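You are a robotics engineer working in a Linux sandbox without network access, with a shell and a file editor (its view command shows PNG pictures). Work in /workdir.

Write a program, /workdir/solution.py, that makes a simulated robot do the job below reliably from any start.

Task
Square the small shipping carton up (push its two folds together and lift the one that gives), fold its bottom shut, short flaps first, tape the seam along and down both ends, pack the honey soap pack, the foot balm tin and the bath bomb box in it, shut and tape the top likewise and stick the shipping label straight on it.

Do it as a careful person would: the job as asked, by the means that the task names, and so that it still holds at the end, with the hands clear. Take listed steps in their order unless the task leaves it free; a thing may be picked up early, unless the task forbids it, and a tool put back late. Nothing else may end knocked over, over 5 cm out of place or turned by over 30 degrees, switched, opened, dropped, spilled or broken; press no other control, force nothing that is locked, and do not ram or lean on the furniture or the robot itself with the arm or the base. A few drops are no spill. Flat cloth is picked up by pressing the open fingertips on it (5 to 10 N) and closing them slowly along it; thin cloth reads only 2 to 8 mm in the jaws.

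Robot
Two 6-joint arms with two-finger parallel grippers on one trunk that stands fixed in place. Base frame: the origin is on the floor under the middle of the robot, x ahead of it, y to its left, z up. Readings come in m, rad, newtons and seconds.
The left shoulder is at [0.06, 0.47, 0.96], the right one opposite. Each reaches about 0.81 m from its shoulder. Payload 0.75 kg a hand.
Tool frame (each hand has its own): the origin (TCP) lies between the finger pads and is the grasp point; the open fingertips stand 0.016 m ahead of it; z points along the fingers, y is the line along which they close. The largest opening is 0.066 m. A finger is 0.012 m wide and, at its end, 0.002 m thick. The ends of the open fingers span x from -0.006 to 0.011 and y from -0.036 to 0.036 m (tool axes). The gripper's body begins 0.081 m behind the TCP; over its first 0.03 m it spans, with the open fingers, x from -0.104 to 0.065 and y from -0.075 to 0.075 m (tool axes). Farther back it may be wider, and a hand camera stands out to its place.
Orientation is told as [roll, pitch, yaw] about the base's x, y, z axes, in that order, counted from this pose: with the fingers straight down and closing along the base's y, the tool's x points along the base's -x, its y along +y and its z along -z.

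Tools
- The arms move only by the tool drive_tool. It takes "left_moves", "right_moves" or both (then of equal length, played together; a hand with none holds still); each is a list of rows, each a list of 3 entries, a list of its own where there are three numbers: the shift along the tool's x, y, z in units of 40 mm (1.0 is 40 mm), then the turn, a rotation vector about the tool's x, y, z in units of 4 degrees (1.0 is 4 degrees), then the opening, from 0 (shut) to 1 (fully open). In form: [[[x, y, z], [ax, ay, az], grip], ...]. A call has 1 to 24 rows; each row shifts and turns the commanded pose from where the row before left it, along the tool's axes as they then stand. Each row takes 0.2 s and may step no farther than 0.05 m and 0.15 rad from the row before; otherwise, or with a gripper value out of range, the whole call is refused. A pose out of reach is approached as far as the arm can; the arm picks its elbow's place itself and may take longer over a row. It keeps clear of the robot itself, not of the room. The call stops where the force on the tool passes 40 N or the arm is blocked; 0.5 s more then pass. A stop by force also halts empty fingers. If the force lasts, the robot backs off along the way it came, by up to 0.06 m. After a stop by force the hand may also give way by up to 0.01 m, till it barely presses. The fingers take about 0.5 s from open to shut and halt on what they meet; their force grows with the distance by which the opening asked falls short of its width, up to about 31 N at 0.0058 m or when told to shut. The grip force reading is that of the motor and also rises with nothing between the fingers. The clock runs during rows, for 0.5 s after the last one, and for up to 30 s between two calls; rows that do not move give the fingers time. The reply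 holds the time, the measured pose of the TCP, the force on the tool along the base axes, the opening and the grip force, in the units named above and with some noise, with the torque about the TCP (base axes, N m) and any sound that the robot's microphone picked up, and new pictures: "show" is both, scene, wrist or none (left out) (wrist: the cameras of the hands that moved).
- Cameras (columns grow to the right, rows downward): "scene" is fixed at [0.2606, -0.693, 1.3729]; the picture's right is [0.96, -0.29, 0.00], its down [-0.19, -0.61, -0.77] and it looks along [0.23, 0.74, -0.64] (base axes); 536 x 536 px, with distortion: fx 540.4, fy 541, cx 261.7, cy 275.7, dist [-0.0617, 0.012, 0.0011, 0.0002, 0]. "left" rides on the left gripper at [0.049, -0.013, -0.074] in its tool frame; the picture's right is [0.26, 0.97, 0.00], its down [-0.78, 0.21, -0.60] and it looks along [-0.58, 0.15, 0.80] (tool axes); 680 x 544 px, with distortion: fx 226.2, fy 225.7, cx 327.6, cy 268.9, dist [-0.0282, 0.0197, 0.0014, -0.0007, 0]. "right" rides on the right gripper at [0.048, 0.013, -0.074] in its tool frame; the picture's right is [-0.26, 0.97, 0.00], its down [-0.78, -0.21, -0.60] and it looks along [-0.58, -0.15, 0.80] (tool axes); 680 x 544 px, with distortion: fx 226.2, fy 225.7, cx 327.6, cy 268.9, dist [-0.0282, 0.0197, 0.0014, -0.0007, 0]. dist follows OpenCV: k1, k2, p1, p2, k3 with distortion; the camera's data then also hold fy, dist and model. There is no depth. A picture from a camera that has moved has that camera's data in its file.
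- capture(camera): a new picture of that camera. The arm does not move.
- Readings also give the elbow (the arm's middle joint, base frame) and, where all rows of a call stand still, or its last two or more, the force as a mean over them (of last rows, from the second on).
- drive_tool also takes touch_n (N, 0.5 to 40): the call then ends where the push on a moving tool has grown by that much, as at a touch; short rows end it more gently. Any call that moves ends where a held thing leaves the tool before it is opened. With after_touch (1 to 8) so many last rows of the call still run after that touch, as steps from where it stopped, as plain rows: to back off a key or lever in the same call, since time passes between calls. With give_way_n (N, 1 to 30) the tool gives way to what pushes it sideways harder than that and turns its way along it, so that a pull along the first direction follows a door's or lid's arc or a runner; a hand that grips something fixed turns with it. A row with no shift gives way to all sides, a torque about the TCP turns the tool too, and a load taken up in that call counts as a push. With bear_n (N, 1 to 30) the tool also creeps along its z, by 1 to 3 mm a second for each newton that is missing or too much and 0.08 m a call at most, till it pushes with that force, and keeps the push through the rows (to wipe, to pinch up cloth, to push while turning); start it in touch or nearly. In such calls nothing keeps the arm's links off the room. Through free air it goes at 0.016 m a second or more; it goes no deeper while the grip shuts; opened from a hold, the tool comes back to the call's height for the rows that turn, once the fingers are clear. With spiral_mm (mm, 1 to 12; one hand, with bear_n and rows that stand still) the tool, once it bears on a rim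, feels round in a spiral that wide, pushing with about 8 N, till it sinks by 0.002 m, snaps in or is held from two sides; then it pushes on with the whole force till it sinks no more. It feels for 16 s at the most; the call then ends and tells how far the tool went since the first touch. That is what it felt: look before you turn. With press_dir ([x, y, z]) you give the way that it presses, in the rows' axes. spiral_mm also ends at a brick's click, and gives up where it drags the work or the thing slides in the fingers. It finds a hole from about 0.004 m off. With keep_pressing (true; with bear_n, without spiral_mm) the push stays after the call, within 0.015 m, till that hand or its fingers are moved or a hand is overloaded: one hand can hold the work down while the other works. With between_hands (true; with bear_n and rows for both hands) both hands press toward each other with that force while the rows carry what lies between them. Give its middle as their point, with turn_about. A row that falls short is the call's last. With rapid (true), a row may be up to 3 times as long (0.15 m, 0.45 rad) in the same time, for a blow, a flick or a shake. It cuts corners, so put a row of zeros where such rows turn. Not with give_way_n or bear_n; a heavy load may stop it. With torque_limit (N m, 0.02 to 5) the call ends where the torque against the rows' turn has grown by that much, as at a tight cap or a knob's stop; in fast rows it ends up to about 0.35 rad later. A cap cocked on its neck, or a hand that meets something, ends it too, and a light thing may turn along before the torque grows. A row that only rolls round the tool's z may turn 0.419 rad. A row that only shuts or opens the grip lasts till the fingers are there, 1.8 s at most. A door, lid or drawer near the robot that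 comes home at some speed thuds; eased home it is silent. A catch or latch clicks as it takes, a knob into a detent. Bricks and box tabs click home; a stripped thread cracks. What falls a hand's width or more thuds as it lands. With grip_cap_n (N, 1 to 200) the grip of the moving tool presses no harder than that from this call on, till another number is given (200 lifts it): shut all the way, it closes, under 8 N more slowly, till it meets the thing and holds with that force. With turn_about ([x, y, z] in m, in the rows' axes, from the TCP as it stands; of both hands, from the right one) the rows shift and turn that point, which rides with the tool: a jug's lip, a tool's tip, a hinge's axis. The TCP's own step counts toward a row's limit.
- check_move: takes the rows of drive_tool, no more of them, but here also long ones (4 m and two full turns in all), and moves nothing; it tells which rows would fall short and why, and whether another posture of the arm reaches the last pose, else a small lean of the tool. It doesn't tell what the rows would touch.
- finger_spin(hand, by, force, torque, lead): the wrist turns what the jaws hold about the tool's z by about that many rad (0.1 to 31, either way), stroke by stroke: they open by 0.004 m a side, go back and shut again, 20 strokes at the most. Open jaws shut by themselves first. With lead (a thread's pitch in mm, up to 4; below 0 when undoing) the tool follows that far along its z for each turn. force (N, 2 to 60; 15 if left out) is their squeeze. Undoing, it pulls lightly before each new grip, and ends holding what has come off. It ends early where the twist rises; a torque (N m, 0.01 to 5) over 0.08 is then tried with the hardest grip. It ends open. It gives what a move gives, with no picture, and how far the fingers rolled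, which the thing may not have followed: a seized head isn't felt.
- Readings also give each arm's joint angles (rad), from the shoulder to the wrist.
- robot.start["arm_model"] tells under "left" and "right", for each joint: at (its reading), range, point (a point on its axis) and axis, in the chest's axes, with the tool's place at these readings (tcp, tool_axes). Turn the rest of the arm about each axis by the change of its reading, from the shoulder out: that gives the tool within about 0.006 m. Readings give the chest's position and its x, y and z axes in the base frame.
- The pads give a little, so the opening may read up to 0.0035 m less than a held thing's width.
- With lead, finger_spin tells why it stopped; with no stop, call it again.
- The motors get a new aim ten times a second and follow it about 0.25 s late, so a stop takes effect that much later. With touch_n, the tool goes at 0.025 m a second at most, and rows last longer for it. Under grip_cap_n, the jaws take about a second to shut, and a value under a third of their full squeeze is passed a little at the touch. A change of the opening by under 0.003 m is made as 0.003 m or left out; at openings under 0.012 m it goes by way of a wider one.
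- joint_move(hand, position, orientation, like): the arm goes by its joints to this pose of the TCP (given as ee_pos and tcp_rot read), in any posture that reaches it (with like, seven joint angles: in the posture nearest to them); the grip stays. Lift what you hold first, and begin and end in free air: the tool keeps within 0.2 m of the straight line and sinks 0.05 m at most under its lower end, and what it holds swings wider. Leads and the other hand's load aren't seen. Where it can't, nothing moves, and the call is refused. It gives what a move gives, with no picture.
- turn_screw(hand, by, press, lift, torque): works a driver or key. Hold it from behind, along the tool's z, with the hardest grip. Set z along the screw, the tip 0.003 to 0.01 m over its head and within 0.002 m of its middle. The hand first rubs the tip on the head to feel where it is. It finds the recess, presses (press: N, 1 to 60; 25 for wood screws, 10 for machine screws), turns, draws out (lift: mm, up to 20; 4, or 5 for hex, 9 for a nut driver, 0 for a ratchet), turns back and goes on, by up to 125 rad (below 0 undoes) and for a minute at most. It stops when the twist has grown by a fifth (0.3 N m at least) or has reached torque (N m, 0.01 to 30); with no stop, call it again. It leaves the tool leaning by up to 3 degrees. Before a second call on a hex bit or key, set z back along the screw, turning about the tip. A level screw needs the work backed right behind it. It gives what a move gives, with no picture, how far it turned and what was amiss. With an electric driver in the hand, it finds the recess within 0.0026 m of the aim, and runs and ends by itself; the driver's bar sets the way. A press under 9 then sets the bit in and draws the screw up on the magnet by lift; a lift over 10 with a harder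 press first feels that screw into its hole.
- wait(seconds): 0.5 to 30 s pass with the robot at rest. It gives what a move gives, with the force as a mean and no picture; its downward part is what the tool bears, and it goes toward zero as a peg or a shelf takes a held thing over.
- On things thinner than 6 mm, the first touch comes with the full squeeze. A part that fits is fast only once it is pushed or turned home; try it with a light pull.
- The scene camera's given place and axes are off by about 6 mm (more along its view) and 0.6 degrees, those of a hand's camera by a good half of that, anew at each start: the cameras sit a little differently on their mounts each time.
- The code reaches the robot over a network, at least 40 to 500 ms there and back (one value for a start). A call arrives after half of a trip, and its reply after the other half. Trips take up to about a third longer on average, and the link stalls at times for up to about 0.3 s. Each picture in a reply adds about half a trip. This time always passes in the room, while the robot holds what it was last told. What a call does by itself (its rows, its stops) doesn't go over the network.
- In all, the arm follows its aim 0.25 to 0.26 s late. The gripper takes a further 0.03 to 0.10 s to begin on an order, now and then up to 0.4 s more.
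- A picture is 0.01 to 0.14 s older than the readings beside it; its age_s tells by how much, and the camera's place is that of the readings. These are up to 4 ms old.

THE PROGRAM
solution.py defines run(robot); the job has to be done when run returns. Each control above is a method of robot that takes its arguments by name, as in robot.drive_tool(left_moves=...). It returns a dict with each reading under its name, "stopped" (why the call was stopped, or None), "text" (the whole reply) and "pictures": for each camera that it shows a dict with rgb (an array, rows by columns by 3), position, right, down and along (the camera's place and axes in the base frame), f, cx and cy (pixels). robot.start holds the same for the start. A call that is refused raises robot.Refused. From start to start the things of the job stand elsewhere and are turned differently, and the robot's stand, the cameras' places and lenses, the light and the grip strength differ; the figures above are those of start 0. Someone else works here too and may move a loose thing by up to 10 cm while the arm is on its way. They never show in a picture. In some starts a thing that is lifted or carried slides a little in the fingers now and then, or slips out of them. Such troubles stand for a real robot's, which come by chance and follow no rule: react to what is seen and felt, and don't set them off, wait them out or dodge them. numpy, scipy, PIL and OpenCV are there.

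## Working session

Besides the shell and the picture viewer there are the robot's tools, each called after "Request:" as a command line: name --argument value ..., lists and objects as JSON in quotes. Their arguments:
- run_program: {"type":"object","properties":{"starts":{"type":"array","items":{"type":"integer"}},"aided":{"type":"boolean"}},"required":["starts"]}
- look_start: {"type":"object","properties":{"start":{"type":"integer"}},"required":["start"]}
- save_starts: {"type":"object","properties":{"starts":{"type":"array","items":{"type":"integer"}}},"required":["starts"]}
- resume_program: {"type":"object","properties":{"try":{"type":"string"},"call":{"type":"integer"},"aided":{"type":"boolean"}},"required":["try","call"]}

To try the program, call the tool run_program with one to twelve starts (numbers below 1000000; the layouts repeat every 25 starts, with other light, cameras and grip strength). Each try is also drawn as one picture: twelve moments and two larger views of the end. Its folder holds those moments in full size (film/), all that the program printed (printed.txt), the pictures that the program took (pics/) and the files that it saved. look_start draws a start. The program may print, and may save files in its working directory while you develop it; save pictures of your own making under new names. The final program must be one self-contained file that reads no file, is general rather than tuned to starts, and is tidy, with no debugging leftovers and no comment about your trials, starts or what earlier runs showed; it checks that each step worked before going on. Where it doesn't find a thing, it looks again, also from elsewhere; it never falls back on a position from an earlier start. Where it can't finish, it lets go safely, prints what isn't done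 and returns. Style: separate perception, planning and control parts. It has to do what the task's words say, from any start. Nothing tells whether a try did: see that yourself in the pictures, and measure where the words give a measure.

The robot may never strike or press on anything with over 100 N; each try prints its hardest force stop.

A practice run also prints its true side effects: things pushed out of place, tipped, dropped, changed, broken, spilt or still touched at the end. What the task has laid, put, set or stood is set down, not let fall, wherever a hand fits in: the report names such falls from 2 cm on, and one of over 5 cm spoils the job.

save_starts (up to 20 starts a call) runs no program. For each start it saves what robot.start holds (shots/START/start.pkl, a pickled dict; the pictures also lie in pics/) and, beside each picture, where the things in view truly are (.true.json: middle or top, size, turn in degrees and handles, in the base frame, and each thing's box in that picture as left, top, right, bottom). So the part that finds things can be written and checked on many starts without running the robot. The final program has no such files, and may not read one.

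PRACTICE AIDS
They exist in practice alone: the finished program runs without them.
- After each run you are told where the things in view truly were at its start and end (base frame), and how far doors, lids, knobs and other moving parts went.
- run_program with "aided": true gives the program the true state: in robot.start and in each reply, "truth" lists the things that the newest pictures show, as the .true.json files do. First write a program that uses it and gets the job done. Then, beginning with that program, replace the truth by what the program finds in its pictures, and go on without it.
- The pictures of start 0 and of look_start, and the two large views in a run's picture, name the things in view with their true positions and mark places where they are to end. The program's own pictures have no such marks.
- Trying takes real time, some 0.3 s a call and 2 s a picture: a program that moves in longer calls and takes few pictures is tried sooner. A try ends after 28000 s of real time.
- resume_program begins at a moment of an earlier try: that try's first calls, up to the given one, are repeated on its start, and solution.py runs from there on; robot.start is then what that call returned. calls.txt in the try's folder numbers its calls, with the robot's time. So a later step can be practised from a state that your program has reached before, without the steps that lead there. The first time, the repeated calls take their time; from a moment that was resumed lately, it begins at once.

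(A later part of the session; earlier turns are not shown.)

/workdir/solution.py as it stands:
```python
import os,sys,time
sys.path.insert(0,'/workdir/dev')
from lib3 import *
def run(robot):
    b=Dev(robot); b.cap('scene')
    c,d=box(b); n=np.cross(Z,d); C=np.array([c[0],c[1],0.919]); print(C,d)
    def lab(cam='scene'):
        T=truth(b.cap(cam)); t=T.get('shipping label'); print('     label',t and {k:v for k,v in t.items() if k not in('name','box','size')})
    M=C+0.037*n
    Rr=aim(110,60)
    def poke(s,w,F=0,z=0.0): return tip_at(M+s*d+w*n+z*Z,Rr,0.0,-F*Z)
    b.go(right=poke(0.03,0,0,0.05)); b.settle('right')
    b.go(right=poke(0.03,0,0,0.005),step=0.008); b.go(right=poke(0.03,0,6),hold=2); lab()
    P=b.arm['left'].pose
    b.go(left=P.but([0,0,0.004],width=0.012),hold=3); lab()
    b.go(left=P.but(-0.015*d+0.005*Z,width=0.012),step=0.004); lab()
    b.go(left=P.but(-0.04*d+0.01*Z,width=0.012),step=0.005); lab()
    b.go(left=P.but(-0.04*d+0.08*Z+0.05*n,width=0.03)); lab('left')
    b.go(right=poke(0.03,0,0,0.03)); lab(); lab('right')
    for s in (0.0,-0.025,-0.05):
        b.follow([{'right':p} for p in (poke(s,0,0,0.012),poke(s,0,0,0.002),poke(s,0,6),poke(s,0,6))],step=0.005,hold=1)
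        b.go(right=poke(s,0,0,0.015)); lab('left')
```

```bash
cd /workdir; cat src/c_see.py; cat old/src1/c_ctl.py
```

```text
from b_things import *

# ======================================================================
# Perception: things and cameras fitted to outlines in the pictures
# ======================================================================

# Hue of each material as (log R/G, log G/B), counted from that of the table top.
HUES = {"table": (0.0, 0.0), "card": (0.34, 0.2), "yellow": (0.36, 0.88), "purple": (0.36, -0.53),
        "grey": (0.14, -0.09), "blue": (-0.27, -0.5), "tape": (0.62, 0.6), "floor": (0.24, 0.0),
        "green": (-0.2, 0.11)}

# How far a thing may be from where it is expected: shift (m), turn and a carton's angles (rad).
ON_TABLE = np.array([0.1, 0.1, 0.0003, 0.1 * DEG, 0.1 * DEG, 40 * DEG])
IN_HAND = np.array([0.01, 0.01, 0.01, 8 * DEG, 8 * DEG, 8 * DEG])
FLAT_CARD = np.array([0.3] + [0.1] * 8) * DEG
PIXEL_NOISE = 2.0


def sample(image, pixels):
    return cv2.remap(image, pixels[..., 0].astype(np.float32), pixels[..., 1].astype(np.float32),
                     cv2.INTER_LINEAR, borderMode=cv2.BORDER_REPLICATE)


def disc(radius):
    return cv2.getStructuringElement(cv2.MORPH_ELLIPSE, (2 * radius + 1, 2 * radius + 1))


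class View:
    """A picture with its camera and the material of each pixel; q are the joint readings of its arm."""

    def __init__(self, camera, picture, q=None, table_hue=None):
        self.camera, self.q = camera, q
        u, _, v = np.linalg.svd(np.array([picture["right"], picture["down"], picture["along"]]).T)
        self.position, self.R = self.told = np.array(picture["position"], float), u @ v
        self.focal = np.array([picture["f"], picture.get("fy", picture["f"])])
        self.middle = np.array([picture["cx"], picture["cy"]])
        self.lens = np.array(picture.get("dist", np.zeros(5)), float)
        self.logs = np.log(cv2.GaussianBlur(np.asarray(picture["rgb"], np.float32), (0, 0), 0.8) + 4)
        hue, light = self.logs[..., :2] - self.logs[..., 1:], self.logs.mean(2)
        green = (hue[..., 0] < -0.01) & (hue[..., 1] > hue[..., 0] + 0.16) & (light > np.log(55))
        plain = green.sum() > 500
        self.table_hue = np.median(hue[green], 0) if table_hue is None and plain else table_hue
        hue = hue - (0 if self.table_hue is None else self.table_hue)
        light = light - (np.median(light[green]) if plain else np.log(120))
        nearest = np.argmin([2 * (hue[..., 0] - a) ** 2 + (hue[..., 1] - b) ** 2 for a, b in HUES.values()], 0)
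        self.masks = {name: nearest == k for k, name in enumerate(HUES)}
        pale = self.masks["grey"] | self.masks["floor"]
        self.dark = (light < -0.55) & (pale | (light < -1.2))
        self.masks["white"] = pale & (light > 0.05)
        self.hidden = self.dark.astype(np.float32)
        self.bodies = {}

    def body(self, colours):
        """How much each pixel belongs to a thing of these colours."""
        if colours not in self.bodies:
            mask = (np.any([self.masks[c] for c in colours], 0) & ~self.dark).astype(np.uint8)
            if "white" in colours:
                mask = cv2.morphologyEx(mask, cv2.MORPH_CLOSE, disc(3))
            self.bodies[colours] = cv2.GaussianBlur(mask.astype(np.float32), (0, 0), 0.8)
        return self.bodies[colours]

    def project(self, points):
        local = (points - self.position) @ self.R
        depth = np.maximum(local[..., 2], 0.01)
        x, y = local[..., 0] / depth, local[..., 1] / depth
        k1, k2, p1, p2, k3 = self.lens
        r2 = np.minimum(x * x + y * y, 4.0)
        gain = 1 + r2 * (k1 + r2 * (k2 + r2 * k3))
        bent = np.stack([x * gain + 2 * p1 * x * y + p2 * (r2 + 2 * x * x),
                         y * gain + 2 * p2 * x * y + p1 * (r2 + 2 * y * y)], -1)
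        return bent * self.focal + self.middle

    def on_level(self, pixel, height):
        flat = cv2.undistortPoints(((pixel - self.middle) / self.focal).reshape(1, 1, 2), np.eye(3), self.lens)
        ray = self.R @ np.append(flat, 1)
        return self.position + ray * (height - self.position[2]) / min(ray[2], -1e-3)

    def inside(self, pixels, margin=3):
        return ((pixels > margin) & (pixels < np.array(self.dark.shape[::-1]) - 1 - margin)).all(-1)

    def shadow_of(self, blocks):
        """The pixels that blocks cover."""
        cover = np.zeros(self.dark.shape, np.uint8)
        steps = np.linspace(0, 1, 4)[:, None, None, None]
        points = (blocks[:, BLOCK_EDGES[:, 0]] * (1 - steps) + blocks[:, BLOCK_EDGES[:, 1]] * steps).swapaxes(0, 1)
        ahead = (points - self.position) @ self.R[:, 2] > 0.01
        for pixels, front in zip(np.round(np.clip(self.project(points), -2000, 2000) * 16).astype(np.int32), ahead):
            if front.sum() > 2:
                cv2.fillConvexPoly(cover, cv2.convexHull(pixels[front]), 1, shift=4)
        return cover


class Outline:
    """Points on the outline of a group of blocks in one view."""

    def __init__(self, view, blocks, spacing=0.008):
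        self.view = view
        first, last = blocks[:, BLOCK_EDGES[:, 0]], blocks[:, BLOCK_EDGES[:, 1]]
        counts = (np.linalg.norm(last - first, axis=-1) / spacing).astype(int)
        planes = np.cross(first - view.position, last - view.position)
        sides = np.einsum("bej,bcj->bec", planes, blocks - view.position)
        which, edge = np.nonzero(((sides.min(2) > -1e-10) | (sides.max(2) < 1e-10)) & (counts > 0))
        n = counts[which, edge]
        self.share = ((np.arange(n.sum()) - np.repeat(n.cumsum() - n, n) + 0.5) / np.repeat(n, n))[:, None]
        self.which, self.ends = np.repeat(which, n), BLOCK_EDGES[np.repeat(edge, n)]
        points = self.points(blocks)
        self.pixels = view.project(points)
        along = view.project(points + 0.002 * np.repeat((last - first)[which, edge], n, 0)) - self.pixels
        away = np.repeat((-planes * np.sign(sides.sum(2))[..., None])[which, edge], n, 0)
        outward = view.project(points + 0.001 * away / (np.linalg.norm(away, axis=1, keepdims=True) + 1e-12))
        self.normal = along[:, ::-1] * (1, -1) / (np.linalg.norm(along, axis=1, keepdims=True) + 1e-12)
        self.normal *= np.sign(((outward - self.pixels) * self.normal).sum(1))[:, None]
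        self.keep(view.inside(self.pixels) & ((points - view.position) @ view.R[:, 2] > 0.02))
        if len(self.pixels):
            self.keep(sample(view.shadow_of(blocks), self.beside([2.0, 4.5])).max(1) == 0)

    def points(self, blocks):
        first, last = (blocks[..., self.which, end, :] for end in self.ends.T)
        return first * (1 - self.share) + last * self.share

    def beside(self, offsets):
        return self.pixels[:, None] + np.asarray(offsets)[:, None] * self.normal[:, None]

    def keep(self, chosen):
        for name in ("share", "which", "ends", "pixels", "normal"):
            setattr(self, name, getattr(self, name)[chosen])

    def match(self, colours, reach):
        """Move the points to the nearest edge of a body of these colours, and drop those without one."""
        if not len(self.pixels):
            return
        offsets = np.arange(-reach - 4, reach + 5)
        pixels = self.beside(offsets)
        blind = np.maximum(sample(self.view.hidden, pixels) * (colours != LABEL.colours), ~self.view.inside(pixels, 1))
        windows = np.lib.stride_tricks.sliding_window_view(sample(self.view.body(colours), pixels), 9, 1)
        contrast = windows @ np.array([0, 1, 1, 0.5, 0, -0.5, -1, -1, 0]) / 2.5
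        contrast *= np.lib.stride_tricks.sliding_window_view(blind, 9, 1)[..., 6:].min(2) < 0.5
        index = np.arange(len(pixels))
        best = (contrast * (1 - 0.5 * np.abs(offsets[4:-4]) / (reach + 1))).argmax(1)
        self.pixels = self.pixels + (offsets[4:-4][best] + windows[index, best][:, 2:7].sum(1) - 2.5)[:, None] * self.normal
        self.keep(contrast[index, best] > 0.55)

    def miss(self, points):
        return ((self.view.project(points) - self.pixels) * self.normal).sum(-1)


class Rig:
    """How the joints and cameras truly stand against their readings: five groups of six numbers."""

    JOINTS = np.array([1.5, 0.4, 0.4, 3.0, 2.0, 3.0]) * DEG
    MOUNT = np.array([0.004] * 3 + [0.35 * DEG] * 3)
    SPREAD = np.concatenate([JOINTS, MOUNT, JOINTS, MOUNT, 2 * MOUNT])

    def __init__(self):
        self.errors = np.zeros(30)

    def offset(self, hand):
        return self.errors[12 * HANDS.index(hand):][:6].copy()

    def place(self, view):
        """Put the view's camera where it truly was, and note how each error shifts and turns it."""
        position, R = view.told
        view.shifts, view.turns = np.zeros((30, 3)), np.zeros((30, 3))
        k = 24
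        if view.camera in HANDS:
            k = 12 * HANDS.index(view.camera) + 6
            read_p, read_R = forward(view.camera, view.q)
            points, lines, true_p, true_R = chain(view.camera, view.q + self.offset(view.camera))
            position, R = true_p + true_R @ read_R.T @ (position - read_p), true_R @ read_R.T @ R
            view.shifts[k - 6:k], view.turns[k - 6:k] = np.cross(lines, position - points), lines
        view.position, view.R = position + R @ self.errors[k:k + 3], R @ turn(self.errors[k + 3:k + 6])
        view.shifts[k:k + 3] = view.turns[k + 3:k + 6] = R.T
        return view


def refine(things, spreads, views, reaches, rig=None):
    """Things moved onto their outlines; with a rig, that is corrected along with them."""
    starts = np.cumsum([0] + [len(spread) for spread in spreads])
    firmness = np.concatenate(list(spreads) + ([rig.SPREAD] if rig else [])) ** -2.0
    total = np.concatenate([np.zeros(starts[-1])] + ([rig.errors] if rig else []))
    for reach in reaches:
        slopes, misses = [np.zeros((0, len(total)))], [np.zeros(0)]
        for thing, first, last in zip(things, starts, starts[1:]):
            blocks = thing.blocks()
            changes = np.array([thing.moved(step).blocks() - blocks for step in 1e-4 * np.eye(last - first)]) / 1e-4
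            for view in views:
                outline = Outline(view, blocks)
                outline.match(thing.colours, reach)
                points = outline.points(blocks)
                misses.append(outline.miss(points))
                rise = (outline.miss(points + 1e-4 * np.eye(3)[:, None]) - misses[-1]).T / 1e-4
                slopes.append(np.zeros((len(points), len(total))))
                slopes[-1][:, first:last] = (outline.points(changes) * rise).sum(2).T
                if rig:
                    slopes[-1][:, starts[-1]:] = -rise @ view.shifts.T - np.cross(points - view.position, rise) @ view.turns.T
        slopes, misses, step = np.concatenate(slopes), np.concatenate(misses), np.zeros(len(total))
        noise = max(PIXEL_NOISE, reach / 2)
        for _ in range(5):
            weighted = slopes.T / (1 + ((misses + slopes @ step) / (0.3 * reach)) ** 2) / noise ** 2
            step = -np.linalg.solve(weighted @ slopes + np.diag(firmness), weighted @ misses + firmness * total)
        total += step
        things = [thing.moved(step[first:last]) for thing, first, last in zip(things, starts, starts[1:])]
        if rig:
            rig.errors = total[starts[-1]:].copy()
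            for view in views:
                rig.place(view)
    return things


def agreement(thing, views):
    """The share of the thing's visible outline that the pictures bear out."""
    blocks, found, wanted = thing.blocks(), 0, 0
    for view in views:
        outline = Outline(view, blocks)
        if len(outline.pixels):
            if thing.colours != LABEL.colours:
                outline.keep(sample(view.hidden, outline.beside([-3.0, 0.0, 3.0])).max(1) < 0.5)
            wanted += len(outline.pixels)
            outline.match(thing.colours, 3)
            found += (np.abs(outline.miss(outline.points(blocks))) < 2.5).sum()
    return found / (wanted + 5)


def sightings(thing, views):
    """Places over the table where a patch of the thing's colours has about the thing's size."""
    places = []
    for view in views:
        mask = cv2.morphologyEx((view.body(thing.colours) > 0.5).astype(np.uint8), cv2.MORPH_OPEN, disc(2))
        _, _, stats, centres = cv2.connectedComponentsWithStats(mask)
        for area, centre in zip(stats[1:, 4], centres[1:]):
            place = view.on_level(centre, thing.blocks()[..., 2].mean())
            if area > 60 and 0.15 < place[0] < 0.85 and abs(place[1]) < 0.8:
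                ratio = area / max(1, view.shadow_of(thing.centred(place).blocks()).sum())
                if 0.3 < ratio < 2.5:
                    places.append((abs(np.log(ratio)), place))
    distinct = []
    for _, place in sorted(places, key=lambda entry: entry[0]):
        if all(np.linalg.norm(place - other) > 0.03 for other in distinct):
            distinct.append(place)
    return distinct[:4]


def best_fit(guesses, spread, views):
    """The guess that fits the pictures best, refined, and its agreement with them."""
    rough = [refine([guess], [spread], views, (24, 14, 8))[0] for guess in guesses]
    if not rough:
        return None, 0.0
    if len(rough) > 1:
        rough.sort(key=lambda thing: -agreement(thing, views))
    thing = refine(rough[:1], [spread], views, (10, 6, 4, 3))[0]
    return thing, agreement(thing, views)


def guesses_for(thing, views):
    """The thing, resting as it does, at each of its sightings and turned every way."""
    middle = thing.blocks().mean((0, 1)) - thing.middle
    return [thing.centred(place - Q @ middle, Q @ thing.R) for place in sightings(thing, views)
            for Q in [about_z(a * DEG) for a in range(0, max(thing.symmetry, 1), 30)]]
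from a_geo import *

# ======================================================================
# Control: soft arms with friction, driven by compensated joint aims
# ======================================================================

STIFFNESS = np.array([80.0, 240.0, 250.0, 72.0, 180.0, 31.0])
FRICTION = np.array([0.22, 0.15, 0.3, 0.15, 0.1, 0.3]) * DEG
FRICTION_PER_LOAD = np.array([0.0, 0.075, 0.03, 0.0, 0.0, 0.0]) * DEG
SAG_PER_LOAD = np.array([0.0, 0.14, 0.16, 0.0, 0.0, 0.0]) * DEG
LINK_WEIGHTS = (9.8, 9.0, 4.9)
SETTLED = np.array([0.15, 0.15, 0.25, 0.4, 0.4, 0.6]) * DEG
ROWS_PER_CALL = 24


def joint_torques(points, lines, force, at):
    return (lines * np.cross(at - points, force)).sum(1)


class Arm:
    """One arm: where it is meant to be, and the command that keeps it there."""

    def __init__(self, hand, reading):
        self.hand = hand
        self.load = None
        self.offset = np.zeros(6)
        self.read(reading)
        self.rest_here()
        self.pose.width = OPEN

    def read(self, reading):
        q = reading[self.hand + "_joint angles"]
        self.q = np.array([q[0], q[1], q[3], q[4], q[5], q[6]]) + self.offset
        self.force = np.array(reading.get(self.hand + "_mean force", reading[self.hand + "_ft_force"]))
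        self.width = reading[self.hand + "_grip_width"]
        self.squeeze = reading[self.hand + "_grasp_force"]

    def rest_here(self):
        width = getattr(getattr(self, "pose", None), "width", None)
        self.aim = self.q.copy()
        self.pose = Pose(*forward(self.hand, self.q), width)
        self.sense, self.trim = np.zeros(6), np.zeros(6)
        self.sent = forward(self.hand, self.command())

    def set_offset(self, offset):
        """Take the joints to stand truly at their readings plus this offset."""
        self.q, self.aim, self.offset = self.q + offset - self.offset, self.aim + offset - self.offset, offset
        self.pose = Pose(*forward(self.hand, self.aim), self.pose.width, self.pose.push)

    @property
    def now(self):
        return Pose(*forward(self.hand, self.q), self.width)

    def command(self):
        """Joint command under which the arm comes to rest at its aim and pushes as asked."""
        points, lines, p, R = chain(self.hand, self.aim)
        masses = (points[2], points[3], p - 0.11 * R[:, 2])
        own = sum(joint_torques(points, lines, -w * Z, at) * (np.arange(6) < n)
                  for w, at, n in zip(LINK_WEIGHTS, masses, (2, 3, 6)))
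        outer = joint_torques(points, lines, -self.pose.push, p)
        if self.load is not None:
            outer += joint_torques(points, lines, -self.load[0] * Z, p + R @ self.load[1])
        friction = FRICTION + FRICTION_PER_LOAD * np.abs(own + outer)
        return self.aim - self.offset - SAG_PER_LOAD * own - outer / STIFFNESS + self.sense * friction + self.trim

    def row(self, pose, q=None):
        """Advance the aim to a nearby pose; the drive_tool row that does so."""
        if q is None:
            q = nearest_posture(self.hand, pose.p, pose.R, self.aim)
        if q is None or np.abs(q - self.aim).max() > 1.2:
            raise Failed(f"the {self.hand} hand cannot reach {pose.p.round(3)}")
        step = q - self.aim
        self.sense = np.clip(self.sense + step / (0.15 * DEG), -1, 1)
        self.trim = self.trim * np.exp(-np.abs(step[:3]).sum() / 0.5)
        self.aim, self.pose = q, pose
        p, R = forward(self.hand, self.command())
        shift, twist = self.sent[1].T @ (p - self.sent[0]), turn_vector(self.sent[1].T @ R)
        f = min(1.0, 0.049 / (np.linalg.norm(shift) + 1e-9), 0.148 / (np.linalg.norm(twist) + 1e-9))
        self.sent = (self.sent[0] + self.sent[1] @ shift * f, self.sent[1] @ turn(twist * f))
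        return [(shift * f / 0.04).tolist(), (twist * f / DEG / 4).tolist(), float(np.clip(pose.width / OPEN, 0, 1))]

    def correct(self):
        """Shift the command by what the joints lack; whether any did."""
        lack = self.aim - self.q
        off = np.abs(lack) > SETTLED
        self.trim = self.trim + lack * off * np.where(lack * self.sense < 0, 0.6, 1.0)
        self.sense = np.where(off, np.sign(lack), self.sense)
        return off.any()


class Control:
    """Moves the two hands through poses."""

    def __init__(self, robot):
        self.robot = robot
        self.reading = robot.start
        self.arm = {hand: Arm(hand, robot.start) for hand in HANDS}
        self.heard = []

    def take(self, reading):
        self.reading = reading
        for arm in self.arm.values():
            arm.read(reading)
        if reading.get("heard"):
            self.heard.append(str(reading["heard"]))
        return reading

    def send(self, rows, **options):
        count = len(next(iter(rows.values())))
        for i in range(0, count, ROWS_PER_CALL):
            part = {hand + "_moves": r[i:i + ROWS_PER_CALL] for hand, r in rows.items()}
            if self.take(self.robot.drive_tool(**part, **options))["stopped"]:
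                return False
        return True

    def follow(self, way, step=0.02, angle=0.1, hold=0, **options):
        """Go through waypoints ({hand: Pose}) in straight pieces; whether the end was reached."""
        hands = [hand for hand in HANDS if any(hand in point for point in way)]
        rows = {hand: [] for hand in hands}
        for point in way:
            ends = {hand: (self.arm[hand].pose, point.get(hand, self.arm[hand].pose)) for hand in hands}
            size = max(max(np.linalg.norm(b.p - a.p) / step, np.linalg.norm(turn_vector(a.R.T @ b.R)) / angle)
                       for a, b in ends.values())
            count = max(1, int(np.ceil(size - 1e-6)))
            for i in range(count):
                for hand, (a, b) in ends.items():
                    rows[hand].append(self.arm[hand].row(a.toward(b, (i + 1) / count)))
        for hand in hands:
            rows[hand] += [self.arm[hand].row(self.arm[hand].pose) for _ in range(hold)]
        return self.send(rows, **options)

    def go(self, step=0.02, hold=0, **poses):
        if not self.follow([poses], step=step, hold=hold):
            raise Failed("a move was stopped: " + self.reading["stopped"])

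    def settle(self, *hands, tries=2):
        """In free air, work off what sag and friction have left."""
        for _ in range(tries):
            late = [hand for hand in hands if self.arm[hand].correct()]
            if not late:
                return
            self.send({hand: [self.arm[hand].row(self.arm[hand].pose) for _ in range(2)] for hand in late})

    def swing(self, hand, pose, like=None):
        """Go by the joints, through free air; this also tells the robot's command afresh."""
        arm = self.arm[hand]
        q = nearest_posture(hand, pose.p, pose.R, arm.aim if like is None else like)
        if q is None:
            raise Failed(f"the {hand} hand cannot reach {pose.p.round(3)}")
        arm.sense = np.clip(arm.sense + (q - arm.aim) / (0.5 * DEG), -1, 1)
        arm.aim, arm.trim, arm.pose = q, np.zeros(6), pose.but(width=arm.pose.width)
        c = arm.command()
        arm.sent = p, R = forward(hand, c)
        self.take(self.robot.joint_move(
            hand=hand, position=p.tolist(), orientation=Rotation.from_matrix(R @ FINGERS_DOWN).as_euler("xyz").tolist(),
            like=[c[0], c[1], 0.0, c[2], c[3], c[4], c[5]]))
```

```bash
cd /workdir; cat dev/tr.py dev/layouts.py dev/show.sh; echo ------; cat /tmp/c1.py; echo ------; cat /tmp/c2.py; echo -----; cat dev/lib2.py dev/lib3.py
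```

```text
"""truth helpers for the new src"""
import sys,pickle,json,glob,time; sys.path.insert(0,'/workdir/src'); sys.path.insert(0,'/workdir/dev')
import numpy as np
np.set_printoptions(precision=3,suppress=True,linewidth=200)
def truth(lst): return {t['name'].replace('small shipping carton','C'):t for t in lst or []}
def overlay(view,things,rgb=None,k=1):
    import cv2
    from c_see import Outline
    im=np.clip(np.exp(view.logs)-4,0,255).astype(np.uint8) if rgb is None else rgb.copy()
    im=cv2.resize(im,None,fx=k,fy=k)
    for t in things:
        for u in Outline(view,t.blocks(),0.004).pixels: cv2.circle(im,tuple(np.round((u+0.5)*k-0.5).astype(int).tolist()),0 if k<1.5 else 1,(255,0,0),-1)
    return im
def sheet(ims,cols,w=450,path='/tmp/a.png'):
    import cv2
    from PIL import Image
    ims=[cv2.resize(i,(w,int(i.shape[0]*w/i.shape[1])),interpolation=cv2.INTER_AREA) for i in ims]; h=max(i.shape[0] for i in ims)
    W=np.zeros((h*((len(ims)+cols-1)//cols),w*cols,3),np.uint8)
    for n,i in enumerate(ims): W[h*(n//cols):h*(n//cols)+i.shape[0],w*(n%cols):w*(n%cols+1)]=i
    Image.fromarray(W).save(path)
import json,glob,pickle,numpy as np
def layout(s):
    T={}
    for f in sorted(glob.glob(f'/workdir/shots/{s}/pics/*.true.json')):
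        d=json.load(open(f)); d=d if isinstance(d,list) else d.get('things',d)
        for t in d: T[t['name'].replace('small shipping carton','C')]=t
    return T
if __name__=='__main__':
  for s in range(25):
    T=layout(s); o=f'{s:2d}'
    for k in ('C','honey soap pack','foot balm tin','bath bomb box','label feeder','blue tape gun','leaflet'):
        t=T.get(k); o+=' | '+(f"{t['centre'][0]:.2f} {t['centre'][1]:+.2f} {t['yaw']:+4.0f}" if t else ' '*15)
    st=pickle.load(open(f'/workdir/shots/{s}/start.pkl','rb')); p=st['pictures']['scene']
    print(o,'|',np.round(p['position'],2), [k for k in T if not k.startswith('C') and k not in ('honey soap pack','foot balm tin','bath bomb box','label feeder','blue tape gun','leaflet','shipping label')])
#!/bin/bash
# show.sh [cols width n_last pattern]: log of the newest run and a montage of its pictures
cd /workdir; R=$(ls -d runs/* | tail -1); echo $R
[ -z "$NOLOG" ] && cut -c1-${CUT:-200} $R/log.txt | tail -${TAIL:-60}
F=$(ls $R/pics/*${4}*.png | grep -v /000_ | tail -${3:-6})
[ -n "$F" ] && python3 dev/mont.py /tmp/a.png ${1:-3} ${2:-420} $F
true
------
import sys; sys.path.insert(0,'/workdir/dev')
from tr import *
from c_see import *
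for s in (2,4,20):
    T0,out=pickle.load(open(f'/workdir/runs/053_start{s}/cal.pkl','rb')); T=truth(T0)
    t0=time.time(); rig=Rig()
    V=[rig.place(View(o[0],o[2],o[1])) for o in out]; print('views',time.time()-t0)
    base=[Carton().lying(np.zeros(3),-90),SOAP.resting(),BOMB.resting(),TIN.resting(),LABEL.resting(LABEL_LEVEL)]
    spreads=[np.r_[ON_TABLE,FLAT_CARD]]+[ON_TABLE]*4
    found=[]
    for b,sp in zip(base,spreads):
        t,q=best_fit(guesses_for(b,V[:1]),sp,V[:1]); found.append(t); print(b.name,t and t.p,t and round(azimuth_of(t.R[:,0])),round(q,2))
    print('find',time.time()-t0)
    for name,sub in (('all',V),('a',V[:1]+V[1::4]),('b',V[:1]+V[2::4]),('c',V[:1]+V[3::3])):
        rig=Rig(); [rig.place(v) for v in V]; t0=time.time()
        th=refine(found,spreads,sub,(30,24,18,12,8,5,3,3),rig)
        print(name,len(sub),'%.1fs'%(time.time()-t0),'L',rig.offset('left')/DEG,'R',rig.offset('right')/DEG)
        print('   err',[tuple(((t.p-T[k]['centre'])*1e3).round(1)[:2].tolist()) for t,k in zip(th,('C','honey soap pack','bath bomb box','foot balm tin','shipping label')) if k in T],[round(agreement(t,sub),2) for t in th])
------
import sys; sys.path.insert(0,'/workdir/dev')
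from tr import *
from c_see import *
ims=[]
for s in (2,4,20):
    T0,out=pickle.load(open(f'/workdir/runs/053_start{s}/cal.pkl','rb')); T=truth(T0)
    for o in out[1:]: T.update(truth(o[3]))
    rig=Rig(); V=[rig.place(View(o[0],o[2],o[1])) for o in out]
    c=T['C']; ct=Carton().lying(np.zeros(3),c['yaw']); ct=ct.at(np.r_[c['centre'][:2],ct.p[2]]+0*Z)
    th=[ct]+[b.at(T[k]['centre'],about_z((T[k]['yaw']+a)*DEG)) for b,k,a in ((SOAP,'honey soap pack',0),(BOMB,'bath bomb box',0),(TIN,'foot balm tin',0),(LABEL,'shipping label',90))]
    for name,sp in (('fixed',np.array([1e-4]*3+[1e-3]*3)),('free',ON_TABLE)):
        rig=Rig(); [rig.place(v) for v in V]
        t2=refine(th,[np.r_[sp,FLAT_CARD]]+[sp]*4,V,(30,24,18,12,8,5,3,3,3),rig)
        o=''
        for t in t2:
            for cam in ('left','right','scene'):
                m=[]
                for v in V:
                    if v.camera==cam:
                        ol=Outline(v,t.blocks()); ol.match(t.colours,4); m.append(ol.miss(ol.points(t.blocks())))
                m=np.concatenate(m); o+=' %+.1f/%.2f'%(np.mean(m),np.std(m)) if len(m) else ' -'
            o+=' |'
        print(s,name,o); print('    ',(rig.errors.reshape(5,6)[[0,2]]/DEG).round(2).tolist(),(rig.errors.reshape(5,6)[[1,3,4],:3]*1e3).round(1).tolist(),(t2[0].p-th[0].p)*1e3)
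    n=0
    for v in V:
        u=v.project(t2[1].p)
        if v.inside(u,50) and n<4 and v.masks['yellow'][int(u[1]),int(u[0])]:
            n+=1; u=(u*3).astype(int); ims.append(overlay(v,t2,k=3)[u[1]-130:u[1]+130,u[0]-130:u[0]+130])
sheet(ims,6,260)
-----
from lib1 import *
Z=np.array([0,0,1.])
def flap(b,n):
    t=truth(b.last)['C '+n+' flap']; return np.array(t['pivot']),np.array(t['axis']),t['now']
def hookpose(H,nin,xdir,a,e,side=0,r=0.058,off=0,w=0.04,dz=0.005):
    """outer pad edge on the flap at angle a; tool x about along xdir; side>0 leans the wrist toward xdir"""
    nin=unit(nin); t=unit(xdir-nin*(xdir@nin)); e=np.radians(e); a=np.radians(a); sd=np.radians(side)
    z0=np.cos(e)*nin-np.sin(e)*Z; yin=np.sin(e)*nin+np.cos(e)*Z
    z=np.cos(sd)*z0-np.sin(sd)*t
    R=frame(z,x=t)
    c=H+r*(np.sin(a)*nin+np.cos(a)*Z)+0.004*(-np.cos(a)*nin+np.sin(a)*Z)+off*t+dz*Z
    return (c-0.016*z+w/2*yin,R,w/0.066)
def box(b,end='bottom'):
    T=truth(b.last); c=T['C']; i=np.array(T['C inside']['top']); y=np.radians(c['yaw'])
    return i,np.array([np.cos(y),np.sin(y),0])
def gs(b):
    g=truth(b.last).get('blue tape gun')
    if g: print('    gun',g['centre'],g['yaw'],g['tilt'],g['foot_top_z'],g['handles'],'M',b.last['right_moment'],b.last['right_grasp_force'])
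def azv(a): a=np.radians(a); return np.array([np.cos(a),np.sin(a),0])
def gunpose(roller,t,lean,beta=50,ur=0.197):
    """right hand pose for the roller centre at roller, travel t, handle leaning forward by lean"""
    n=np.cross(t,Z); l=np.radians(lean); be=np.radians(beta)
    u=-(np.cos(l)*Z+np.sin(l)*t); v=-np.cos(l)*t+np.sin(l)*Z
    R=frame(np.cos(be)*u+np.sin(be)*n,x=-u)
    return (roller-ur*u+0.033*v,R)
def forkpose(H,nin,a,e=55,r=0.055,w=0.066,xs=None,dz=0.0):
    """inner fingertip on the flap at angle a"""
    e=np.radians(e); a=np.radians(a)
    z=np.cos(e)*nin-np.sin(e)*Z; yin=np.sin(e)*nin+np.cos(e)*Z
    R=frame(z,x=xs)
    c=H+r*(np.sin(a)*nin+np.cos(a)*Z)+0.005*(-np.cos(a)*nin+np.sin(a)*Z)+dz*Z
    return (c-0.016*z-w/2*yin,R,w/0.066)
def gunframe(b):
    g=truth(b.last).get('blue tape gun')
    if not g: return None
    p,R=b.meas('right'); c=np.array(g['centre']); dv=c-np.array(g['handles'][0])
    v=R[:,1]*np.sign(R[:,1]@(c-p)); u=unit(dv-0.0169*v); v=unit(v-u*(v@u))
    return c+0.1415*u-0.0505*v,u,v
def gl(b,C,t):
    f=gunframe(b)
    if f is None: return
    o,u,v=f; n=np.cross(t,Z); r=o-C
    print('    roller t,n,z',np.round([r@t*1e3,r@n*1e3,r[2]*1e3]),'lean %.0f side %.0f'%(np.degrees(np.arctan2(-u@t,-u[2])),np.degrees(np.arcsin(u@n))),'F t,n,z',np.round(np.array([t,n,Z])@b.last['right_ft_force'],1),'M',np.round(np.array([t,n,Z])@b.last['right_moment'],2))
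    return r
"""dev wrapper round src/*: logging, call counting, checkpoints"""
import sys,os,glob,pickle,builtins,warnings; warnings.filterwarnings('ignore')
sys.path.insert(0,'/workdir/old/src1'); sys.path.insert(0,'/workdir/dev')
from c_ctl import *
import lib1
from lib1 import cstate,records,truth,print
import lib0
class Dev(Control):
    def __init__(s,robot):
        super().__init__(robot); st=robot.start; s.cs=''
        if st['time']>0:
            for f in sorted(glob.glob('/workdir/runs/*/data.pkl'),reverse=True):
                hit=[r for r in records(f) if -0.051<st['time']-r[2]['time']<2.5 and np.allclose(r[2]['right_ee_pos'],st['right_ee_pos'],atol=1.5e-3) and np.allclose(r[2]['left_ee_pos'],st['left_ee_pos'],atol=1.5e-3)]
                if hit:
                    r=hit[-1]; print('restored',f,r[0])
                    if len(r)>4:
                        s.arm=r[4]
                        for a in s.arm.values(): a.offset=getattr(a,'offset',np.zeros(6))
                        s.take(st)
                    else:
                        for h in HANDS: s.arm[h].sent=r[1][h]; s.arm[h].pose.width=r[3][h]*OPEN
                    break
            else: raise RuntimeError('not restored')
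    @property
    def last(s): return s.reading
    def meas(s,h): n=s.arm[h].now; return n.p,n.R
    def send(s,rows,**o):
        ok=super().send(rows,**o); s.report(list(rows)); return ok
    def swing(s,hand,pose,like=None):
        super().swing(hand,pose,like); s.report([hand],'swing')
    def report(s,hands,tag=''):
        r=s.reading; tag=tag or getattr(s,'tag','')
        with open('data.pkl','ab') as f: pickle.dump((tag,{h:s.arm[h].sent for h in HANDS},{k:v for k,v in r.items() if k!='pictures'},{h:s.arm[h].pose.width/OPEN for h in HANDS},s.arm),f)
        if getattr(s,'quiet',False): return
        o=f"[{tag}] t={r['time']:.0f}"
        for h in hands:
            a=s.arm[h]; n=a.now
            o+=f" {h[0].upper()}{n.p.round(3)} e{((n.p-a.pose.p)*1e3).round(0)} F{np.round(a.force,0)} w{a.width*1e3:.0f} a{np.linalg.norm(turn_vector(n.R.T@a.pose.R))/DEG:.1f}"
        if r['stopped']: o+=' STOP '+r['stopped'][:80]
        if r.get('heard'): o+=' HEARD '+str(r['heard'])
        cs=cstate(r)
        if cs!=s.cs: o+='\n      '+cs
        s.cs=cs; print(o)
    def cap(s,c):
        r=s.robot.capture(camera=c); s.reading={**s.reading,**r}; cs=cstate(r)
        if cs!=s.cs: print('   cap',cs)
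        s.cs=cs; return r
from lib2 import flap,box,gunframe,gl
import lib2
def gunpose(*a,**k): return Pose(*lib2.gunpose(*a,**k),0.0)
def forkpose(*a,**k): p,R,g=lib2.forkpose(*a,**k); return Pose(p,R,g*OPEN)
def gunB(roller,t,lean,beta=50,ur=0.197):
    n=np.cross(t,Z); l=np.radians(lean); be=np.radians(beta)
    u=-(np.cos(l)*Z+np.sin(l)*t); v=-np.cos(l)*t+np.sin(l)*Z
    return Pose(roller-ur*u+0.033*v,axes(np.cos(be)*u+np.sin(be)*n,u),0.0)

OFF2={'right':np.array([-0.86,-0.05,-0.14,2.07,1.15,-0.65])*DEG,'left':np.array([-0.03,-0.24,0.24,0.53,-0.53,-0.31])*DEG}
def gunT(roller,t,lean):
    n=np.cross(t,Z); l=np.radians(lean); be=51.2*DEG
    u=-(np.cos(l)*Z+np.sin(l)*t); R=axes(np.cos(be)*u+np.sin(be)*n,u)
    return Pose(roller-R@np.array([0.164,0.032,0.119]),R,0.0)
```

```bash
cd /workdir; for n in 017 019 026; do echo "=== $n"; cat runs/${n}_start2/solution.py; done; cat dev/lib1.py | head -150
```

```text
=== 017
import os,sys,time
sys.path.insert(0,'/workdir/dev')
from lib1 import *
def run(robot):
    b=Bot1(robot)
    X=0.445; A=-0.035; C=-0.405; Z=0.74
    RL=aim(-90,70); RR=aim(90,50)
    def right(K,el):
        R=aim(90,el,90); d=R[:,1]*(-np.sign(R[1,1]))
        return np.array(K)-0.016*R[:,2]-0.033*d,R
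    b.jm('left',np.array([X+0.005,A+0.004,Z+0.07])-0.016*RL[:,2],RL)
    b.jm('right',np.array([X,C-0.015,Z+0.07])-0.016*RR[:,2],RR)
    b.by('down',left=[0,0,-0.035],right=[0,0,-0.04],hold=1)
    b.by('tL',left=[0,0,-0.05],step=0.005,kw=dict(touch_n=4))
    b.by('tR',right=[0,0,-0.05],step=0.005,kw=dict(touch_n=4))
    b.by('in',right=[0,0.052,0.001],step=0.01,hold=1)
    p0=b.cmd['right'][0]
    def arc(t): return (p0+[0,0.15*(1-np.cos(np.radians(t)))-np.interp(t,[15,45],[0,0.015]),0.145*np.sin(np.radians(t))],RR)
    for a,c in ((0,10),(10,20),(20,60)):
        b.path([{'right':arc(t)} for t in np.arange(a+2.5,c+1,2.5)],tag='arc%d'%c,hold=1)
    b.cap('scene')
    b.path([{'right':arc(t)} for t in np.arange(55,20,-5)],tag='back')
    b.by('off',right=[0,-0.06,0.0],hold=1)
    b.cap('scene')
    T=truth(b.last); Cp=np.array(T['C back wall']['pivot']); print(Cp)
    b.by('up',right=[0,0,0.05])
    b.to('turn',right=right(Cp+[0,-0.015,0.04],70))
    b.to('down',right=right(Cp+[0,-0.015,-0.016],70))
    B=T['C']['centre'][1]-0.11; th0=T['C left wall']['now']
    def K(th):
        dy=np.interp(th,[0,45,90],[0.012,0.012,0.004]); dz=np.interp(th,[0,60,100,170],[0.016,0.022,0.022,0.0])
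        t=np.radians(th)
        return [X,B-0.15*np.cos(t)+dy,Z+0.006+0.15*np.sin(t)-dz]
    for a,c in ((th0,50),(50,80)):
        if a==50:
            p,R=b.cmd['left']; tip=p+0.016*R[:,2]; R=aim(-90,47)
            b.to('tilt',left=(tip-0.016*R[:,2]+[0,0,0.006],R))
        b.path([{'right':right(K(t),70)} for t in np.arange(a+2.5,c+1,2.5)],tag='arc%d'%c,hold=1)
        b.cap('scene')
    b.by('Lback',left=[0,0.03,0.02],step=0.01)
    b.by('Lback',left=[0,0.12,0.12],step=0.03)
    b.cap('scene')
    for a,c in ((80,110),(110,130)):
        b.path([{'right':right(K(t),np.interp(t,[90,170],[70,88]))} for t in np.arange(a+2.5,c+1,2.5)],tag='arc%d'%c,hold=1)
        b.cap('scene')
=== 019
import os,sys,time
sys.path.insert(0,'/workdir/dev')
from lib1 import *
def run(robot):
    b=Bot1(robot)
    X=0.445; A=-0.035; C=-0.405; Z=0.74
    def right(K,el):
        R=aim(90,el,90); d=R[:,1]*(-np.sign(R[1,1]))
        return np.array(K)-0.016*R[:,2]-0.033*d,R
    def tip(p,R): return p+0.016*R[:,2]+0.033*R[:,1]*(-np.sign(R[1,1]))
    b.by('on',right=[0,0.032,0],step=0.005,hold=1)
    pd=(b.cmd['right'][1].T@[0,0,-1]).tolist()
    b.by('press',right=[0,0,0],hold=12,kw=dict(bear_n=12,press_dir=pd,keep_pressing=True))
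    print(b.last['text'][:500])
    b.cap('scene')
    b.by('Lback',left=[0,0.03,0.005],step=0.005)
    b.by('Lback',left=[0,0.12,0.12],step=0.03)
    b.cap('scene')
    K0=tip(*b.cmd['right'])
    def K(th):
        t=np.radians(th)
        return K0+[0,-0.15*np.cos(t),0.15*(np.sin(t)-1)]
    for a,c in ((90,110),(110,130)):
        b.path([{'right':right(K(t),70)} for t in np.arange(a+2.5,c+1,2.5)],tag='arc%d'%c,hold=0,bear_n=6,press_dir=pd,keep_pressing=True)
        b.cap('scene')
    print(b.last['text'][:500])
    b.cmd['right']=b.meas('right')
    K1=tip(*b.cmd['right'])
    for th in (145,160,170):
        b.to('down%d'%th,right=right([K1[0],K1[1],Z+0.15*np.sin(np.radians(th))],np.interp(th,[130,170],[70,88])),step=0.005,hold=1)
    b.cap('scene')
    b.by('up',right=[0,0,0.10],step=0.005,hold=1)
    b.cap('scene')
    b.by('up',right=[0,-0.03,0.08],step=0.005,hold=1)
    b.cap('scene')
=== 026
import os,sys,time
sys.path.insert(0,'/workdir/dev')
from lib1 import *
def run(robot):
    b=Bot1(robot)
    c=np.array([0.466,-0.083,0.828])
    RL=Ry(np.radians(-25))@aim(-90,0); RR=aim(90,0,90)
    if RR[0,0]<0: RR=aim(90,0,-90)
    def both(c,a=0,gap=0.0,F=0,dl=0.0):
        Q=Ry(np.radians(a))
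        return dict(left=wz('left',tipto(c+[0,0.111+gap,0.01+dl],Q@RL),[0,-F]),right=wz('right',tipto(c+[0,-0.111-gap,0.007+dl*.4],Q@RR),[0,F]))
    b.to('up',left=(b.cmd['left'][0]+[0,0,0.06],b.cmd['left'][1],0.0),right=(b.cmd['right'][0]+[0,-0.15,0],b.cmd['right'][1],1),step=0.04)
    w=both(c+[-0.03,0,0.16],gap=0.04)
    b.jm('left',*w['left'],flip=True); b.jm('right',*w['right'],flip=True)
    b.to('down',**both(c+[0,0,0.05],gap=0.02))
    b.to('down',**both(c,gap=0.02),hold=1)
    b.to('in',**both(c,F=2),step=0.01,hold=1); b.to('in',**both(c,F=15),step=0.01,hold=1)
    b.to('lift',**both(c+[0,0,0.04],F=15,dl=0.012),step=0.01,hold=1)
    c=np.array([0.39,-0.06,0.93])
    b.to('lift',**both(c,F=15,dl=0.012),step=0.01,hold=1)
    b.path([both(c,a,F=15,dl=0.012) for a in range(5,91,5)],tag='turn',hold=1)
    b.cap('scene')
    b.to('down',**both(c+[0,0,-0.055],90,F=15),step=0.01,hold=1)
    b.to('down',**both(c+[0,0,-0.07],90,F=15),step=0.01,hold=1)
    b.to('out',**both(c+[0,0,-0.07],90,gap=0.03),step=0.01,hold=1)
    b.cap('scene')
from lib0 import *
import warnings; warnings.filterwarnings('ignore')
import lib0
_log=open('log.txt','a',buffering=1)
_print=print
def print(*a): _print(*a,file=_log)
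lib0.print=print
np.set_printoptions(precision=4,suppress=True,linewidth=200)
def slerp(Ra,Rb,t): return Ra@rot(rv(Ra.T@Rb)*t)
def cstate(r):
    T=truth(r); o=[]
    if 'C' in T: c=T['C']; o.append(f"C{c['centre']} y{c['yaw']} t{c['tilt']}")
    for k,t in sorted(T.items()):
        if k.startswith('C ') and 'now' in t: o.append(''.join(w[0] for w in k.split()[1:]).replace('bbf','Bb').replace('btf','Bt').replace('fbf','Fb').replace('ftf','Ft').replace('lbf','Lb').replace('ltf','Lt').replace('rbf','Rb').replace('rtf','Rt')+'=%.0f'%t['now'])
    return ' '.join(o)
def records(f):
    with open(f,'rb') as fh:
        while True:
            try: yield pickle.load(fh)
            except EOFError: return
class Bot1(Bot):
    def __init__(s,robot):
        super().__init__(robot)
        st=robot.start
        if st['time']>0:
            import glob
            for f in sorted(glob.glob('/workdir/runs/*/data.pkl'),reverse=True):
                hit=[r for r in records(f) if -0.051<st['time']-r[2]['time']<2.0 and np.allclose(r[2]['right_ee_pos'],st['right_ee_pos'],atol=1e-3) and np.allclose(r[2]['left_ee_pos'],st['left_ee_pos'],atol=1e-3)]
                if hit:
                    r=hit[-1]; s.cmd=r[1]
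                    if len(r)>3: s.g=r[3]
                    print('restored',f,r[0]); break
            else: raise RuntimeError('not restored')
    def path(s,wps,step=0.02,astep=0.1,hold=0,tag='',**kw):
        """wps: list of dict hand->(p,R[,g]); straight pieces between them"""
        hands=sorted({h for w in wps for h in w})
        qq={h:q6(s.last,h) for h in hands}; bad=set()
        rows={h:[] for h in hands}; poses={h:[] for h in hands}
        for w in wps:
            n=1
            for h,t in w.items():
                p,R=s.cmd[h]
                n=max(n,int(np.ceil(np.linalg.norm(np.array(t[0])-p)/step-1e-6)),int(np.ceil(np.linalg.norm(rv(R.T@t[1]))/astep-1e-6)))
            for h in hands:
                p,R=s.cmd[h]; t=w.get(h,(p,R))
                wv=rv(R.T@t[1]); d=(np.array(t[0])-p)/n
                if len(t)>2: s.g[h]=float(t[2])
                for i in range(n):
                    Ri=R@rot(wv*i/n)
                    rows[h].append([(Ri.T@d/0.04).tolist(),(np.degrees(wv/n)/4).tolist(),s.g[h]])
                    poses[h].append((p+d*(i+1),R@rot(wv*(i+1)/n)))
                    sol=ik_all(h,*poses[h][-1])
                    qn=min(sol,key=lambda a:np.abs(a-qq[h]).sum()) if sol else None
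                    if qn is None or np.abs(qn-qq[h]).max()>1.2:
                        if h not in bad: print('  NO IK',h,poses[h][-1][0],qq[h])
                        bad.add(h)
                    else: qq[h]=qn
                s.cmd[h]=(np.array(t[0],float),t[1])
        if bad and getattr(s,'strict',True): raise RuntimeError('no ik '+tag)
        for h in hands: rows[h]+=[[[0,0,0],[0,0,0],s.g[h]]]*hold
        N=len(rows[hands[0]])
        for i in range(0,N,24):
            s.last=s.r.drive_tool(**{h+'_moves':r[i:i+24] for h,r in rows.items()},**kw)
            if s.last['stopped']:
                print('STOP',s.last['stopped'][:90])
                for h in hands: s.cmd[h]=s.meas(h)
                break
        s.report(hands,tag)
        if s.last['stopped'] and 'touch_n' not in kw and getattr(s,'strict',True): raise RuntimeError('stopped '+tag)
        return s.last
    def report(s,hands,tag=''):
        with open('data.pkl','ab') as f: pickle.dump((tag,dict(s.cmd),{k:v for k,v in s.last.items() if k!='pictures'},dict(s.g)),f)
        o=f"[{tag}] t={s.last['time']:.0f}"
        for h in hands:
            p,R=s.meas(h)
            o+=f" {h[0].upper()}{p.round(3)} e{((p-s.cmd[h][0])*1e3).round(0)} F{np.round(s.last[h+'_ft_force'],0)} w{s.last[h+'_grip_width']*1e3:.0f} a{np.degrees(np.linalg.norm(rv(R.T@s.cmd[h][1]))):.0f}"
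        cs=cstate(s.last)
        if cs!=getattr(s,'cs',''): o+='\n      '+cs
        s.cs=cs; print(o)
        extra=[k for k in s.last if not k.startswith(('left','right','chest','stop')) and k not in('stopped','text','time','truth','pictures')]
        for k in extra: print('     *',k,s.last[k])
    def to(s,tag='',step=0.02,astep=0.1,hold=0,kw={},**tg): return s.path([tg],step,astep,hold,tag,**kw)
    def by(s,tag='',step=0.02,hold=0,kw={},**d):
        return s.path([{h:(s.cmd[h][0]+np.array(v[:3]),s.cmd[h][1])+tuple(v[3:]) for h,v in d.items()}],step,0.1,hold,tag,**kw)
    def jm(s,h,p,R,like=None,flip=None):
        sol=ik_all(h,p,R)
        if flip is not None: sol=[q for q in sol if (q[4]<0)==flip]
        if like is None and sol:
            q=q6(s.last,h); like=min(sol,key=lambda a:np.abs(a-q).sum())
        jmove(s,h,np.array(p,float),R,like)
        with open('data.pkl','ab') as f: pickle.dump(('jm',dict(s.cmd),{k:v for k,v in s.last.items() if k!='pictures'},dict(s.g)),f)
    def cap(s,c):
        r=s.r.capture(camera=c); cs=cstate(r)
        if cs!=getattr(s,'cs',''): print('   cap',cs)
        s.cs=cs
        return r
def aim(az,el,roll=0):
    """fingers point along azimuth az, el below the horizon (deg); roll 0: hand camera below"""
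    return Rz(np.radians(az))@Ry(np.radians(90+el))@Rz(np.radians(roll))
def carry(b,c,d=(0,0,0),w=(0,0,0),n=1,hands=('left','right')):
    """waypoints moving the hands rigidly: turn w (rotvec) about c, shift d"""
    c=np.array(c,float); out=[]
    for i in range(1,n+1):
        Q=rot(np.array(w)*i/n)
        out.append({h:(c+np.array(d)*i/n+Q@(b.cmd[h][0]-c),Q@b.cmd[h][1]) for h in hands})
    return out
def tipto(p,R,g=None): return (np.array(p,float)-0.016*R[:,2],R)+(() if g is None else (g,))
def wz(h,pose,F):
    """commanded pose at which the hand stands at pose and pushes with the level force F"""
    r=np.asarray(pose[0])-shoulder(h); Q=Rz((r[0]*F[1]-r[1]*F[0])/80.)
    return (shoulder(h)+Q@r,Q@pose[1])+tuple(pose[2:])
```

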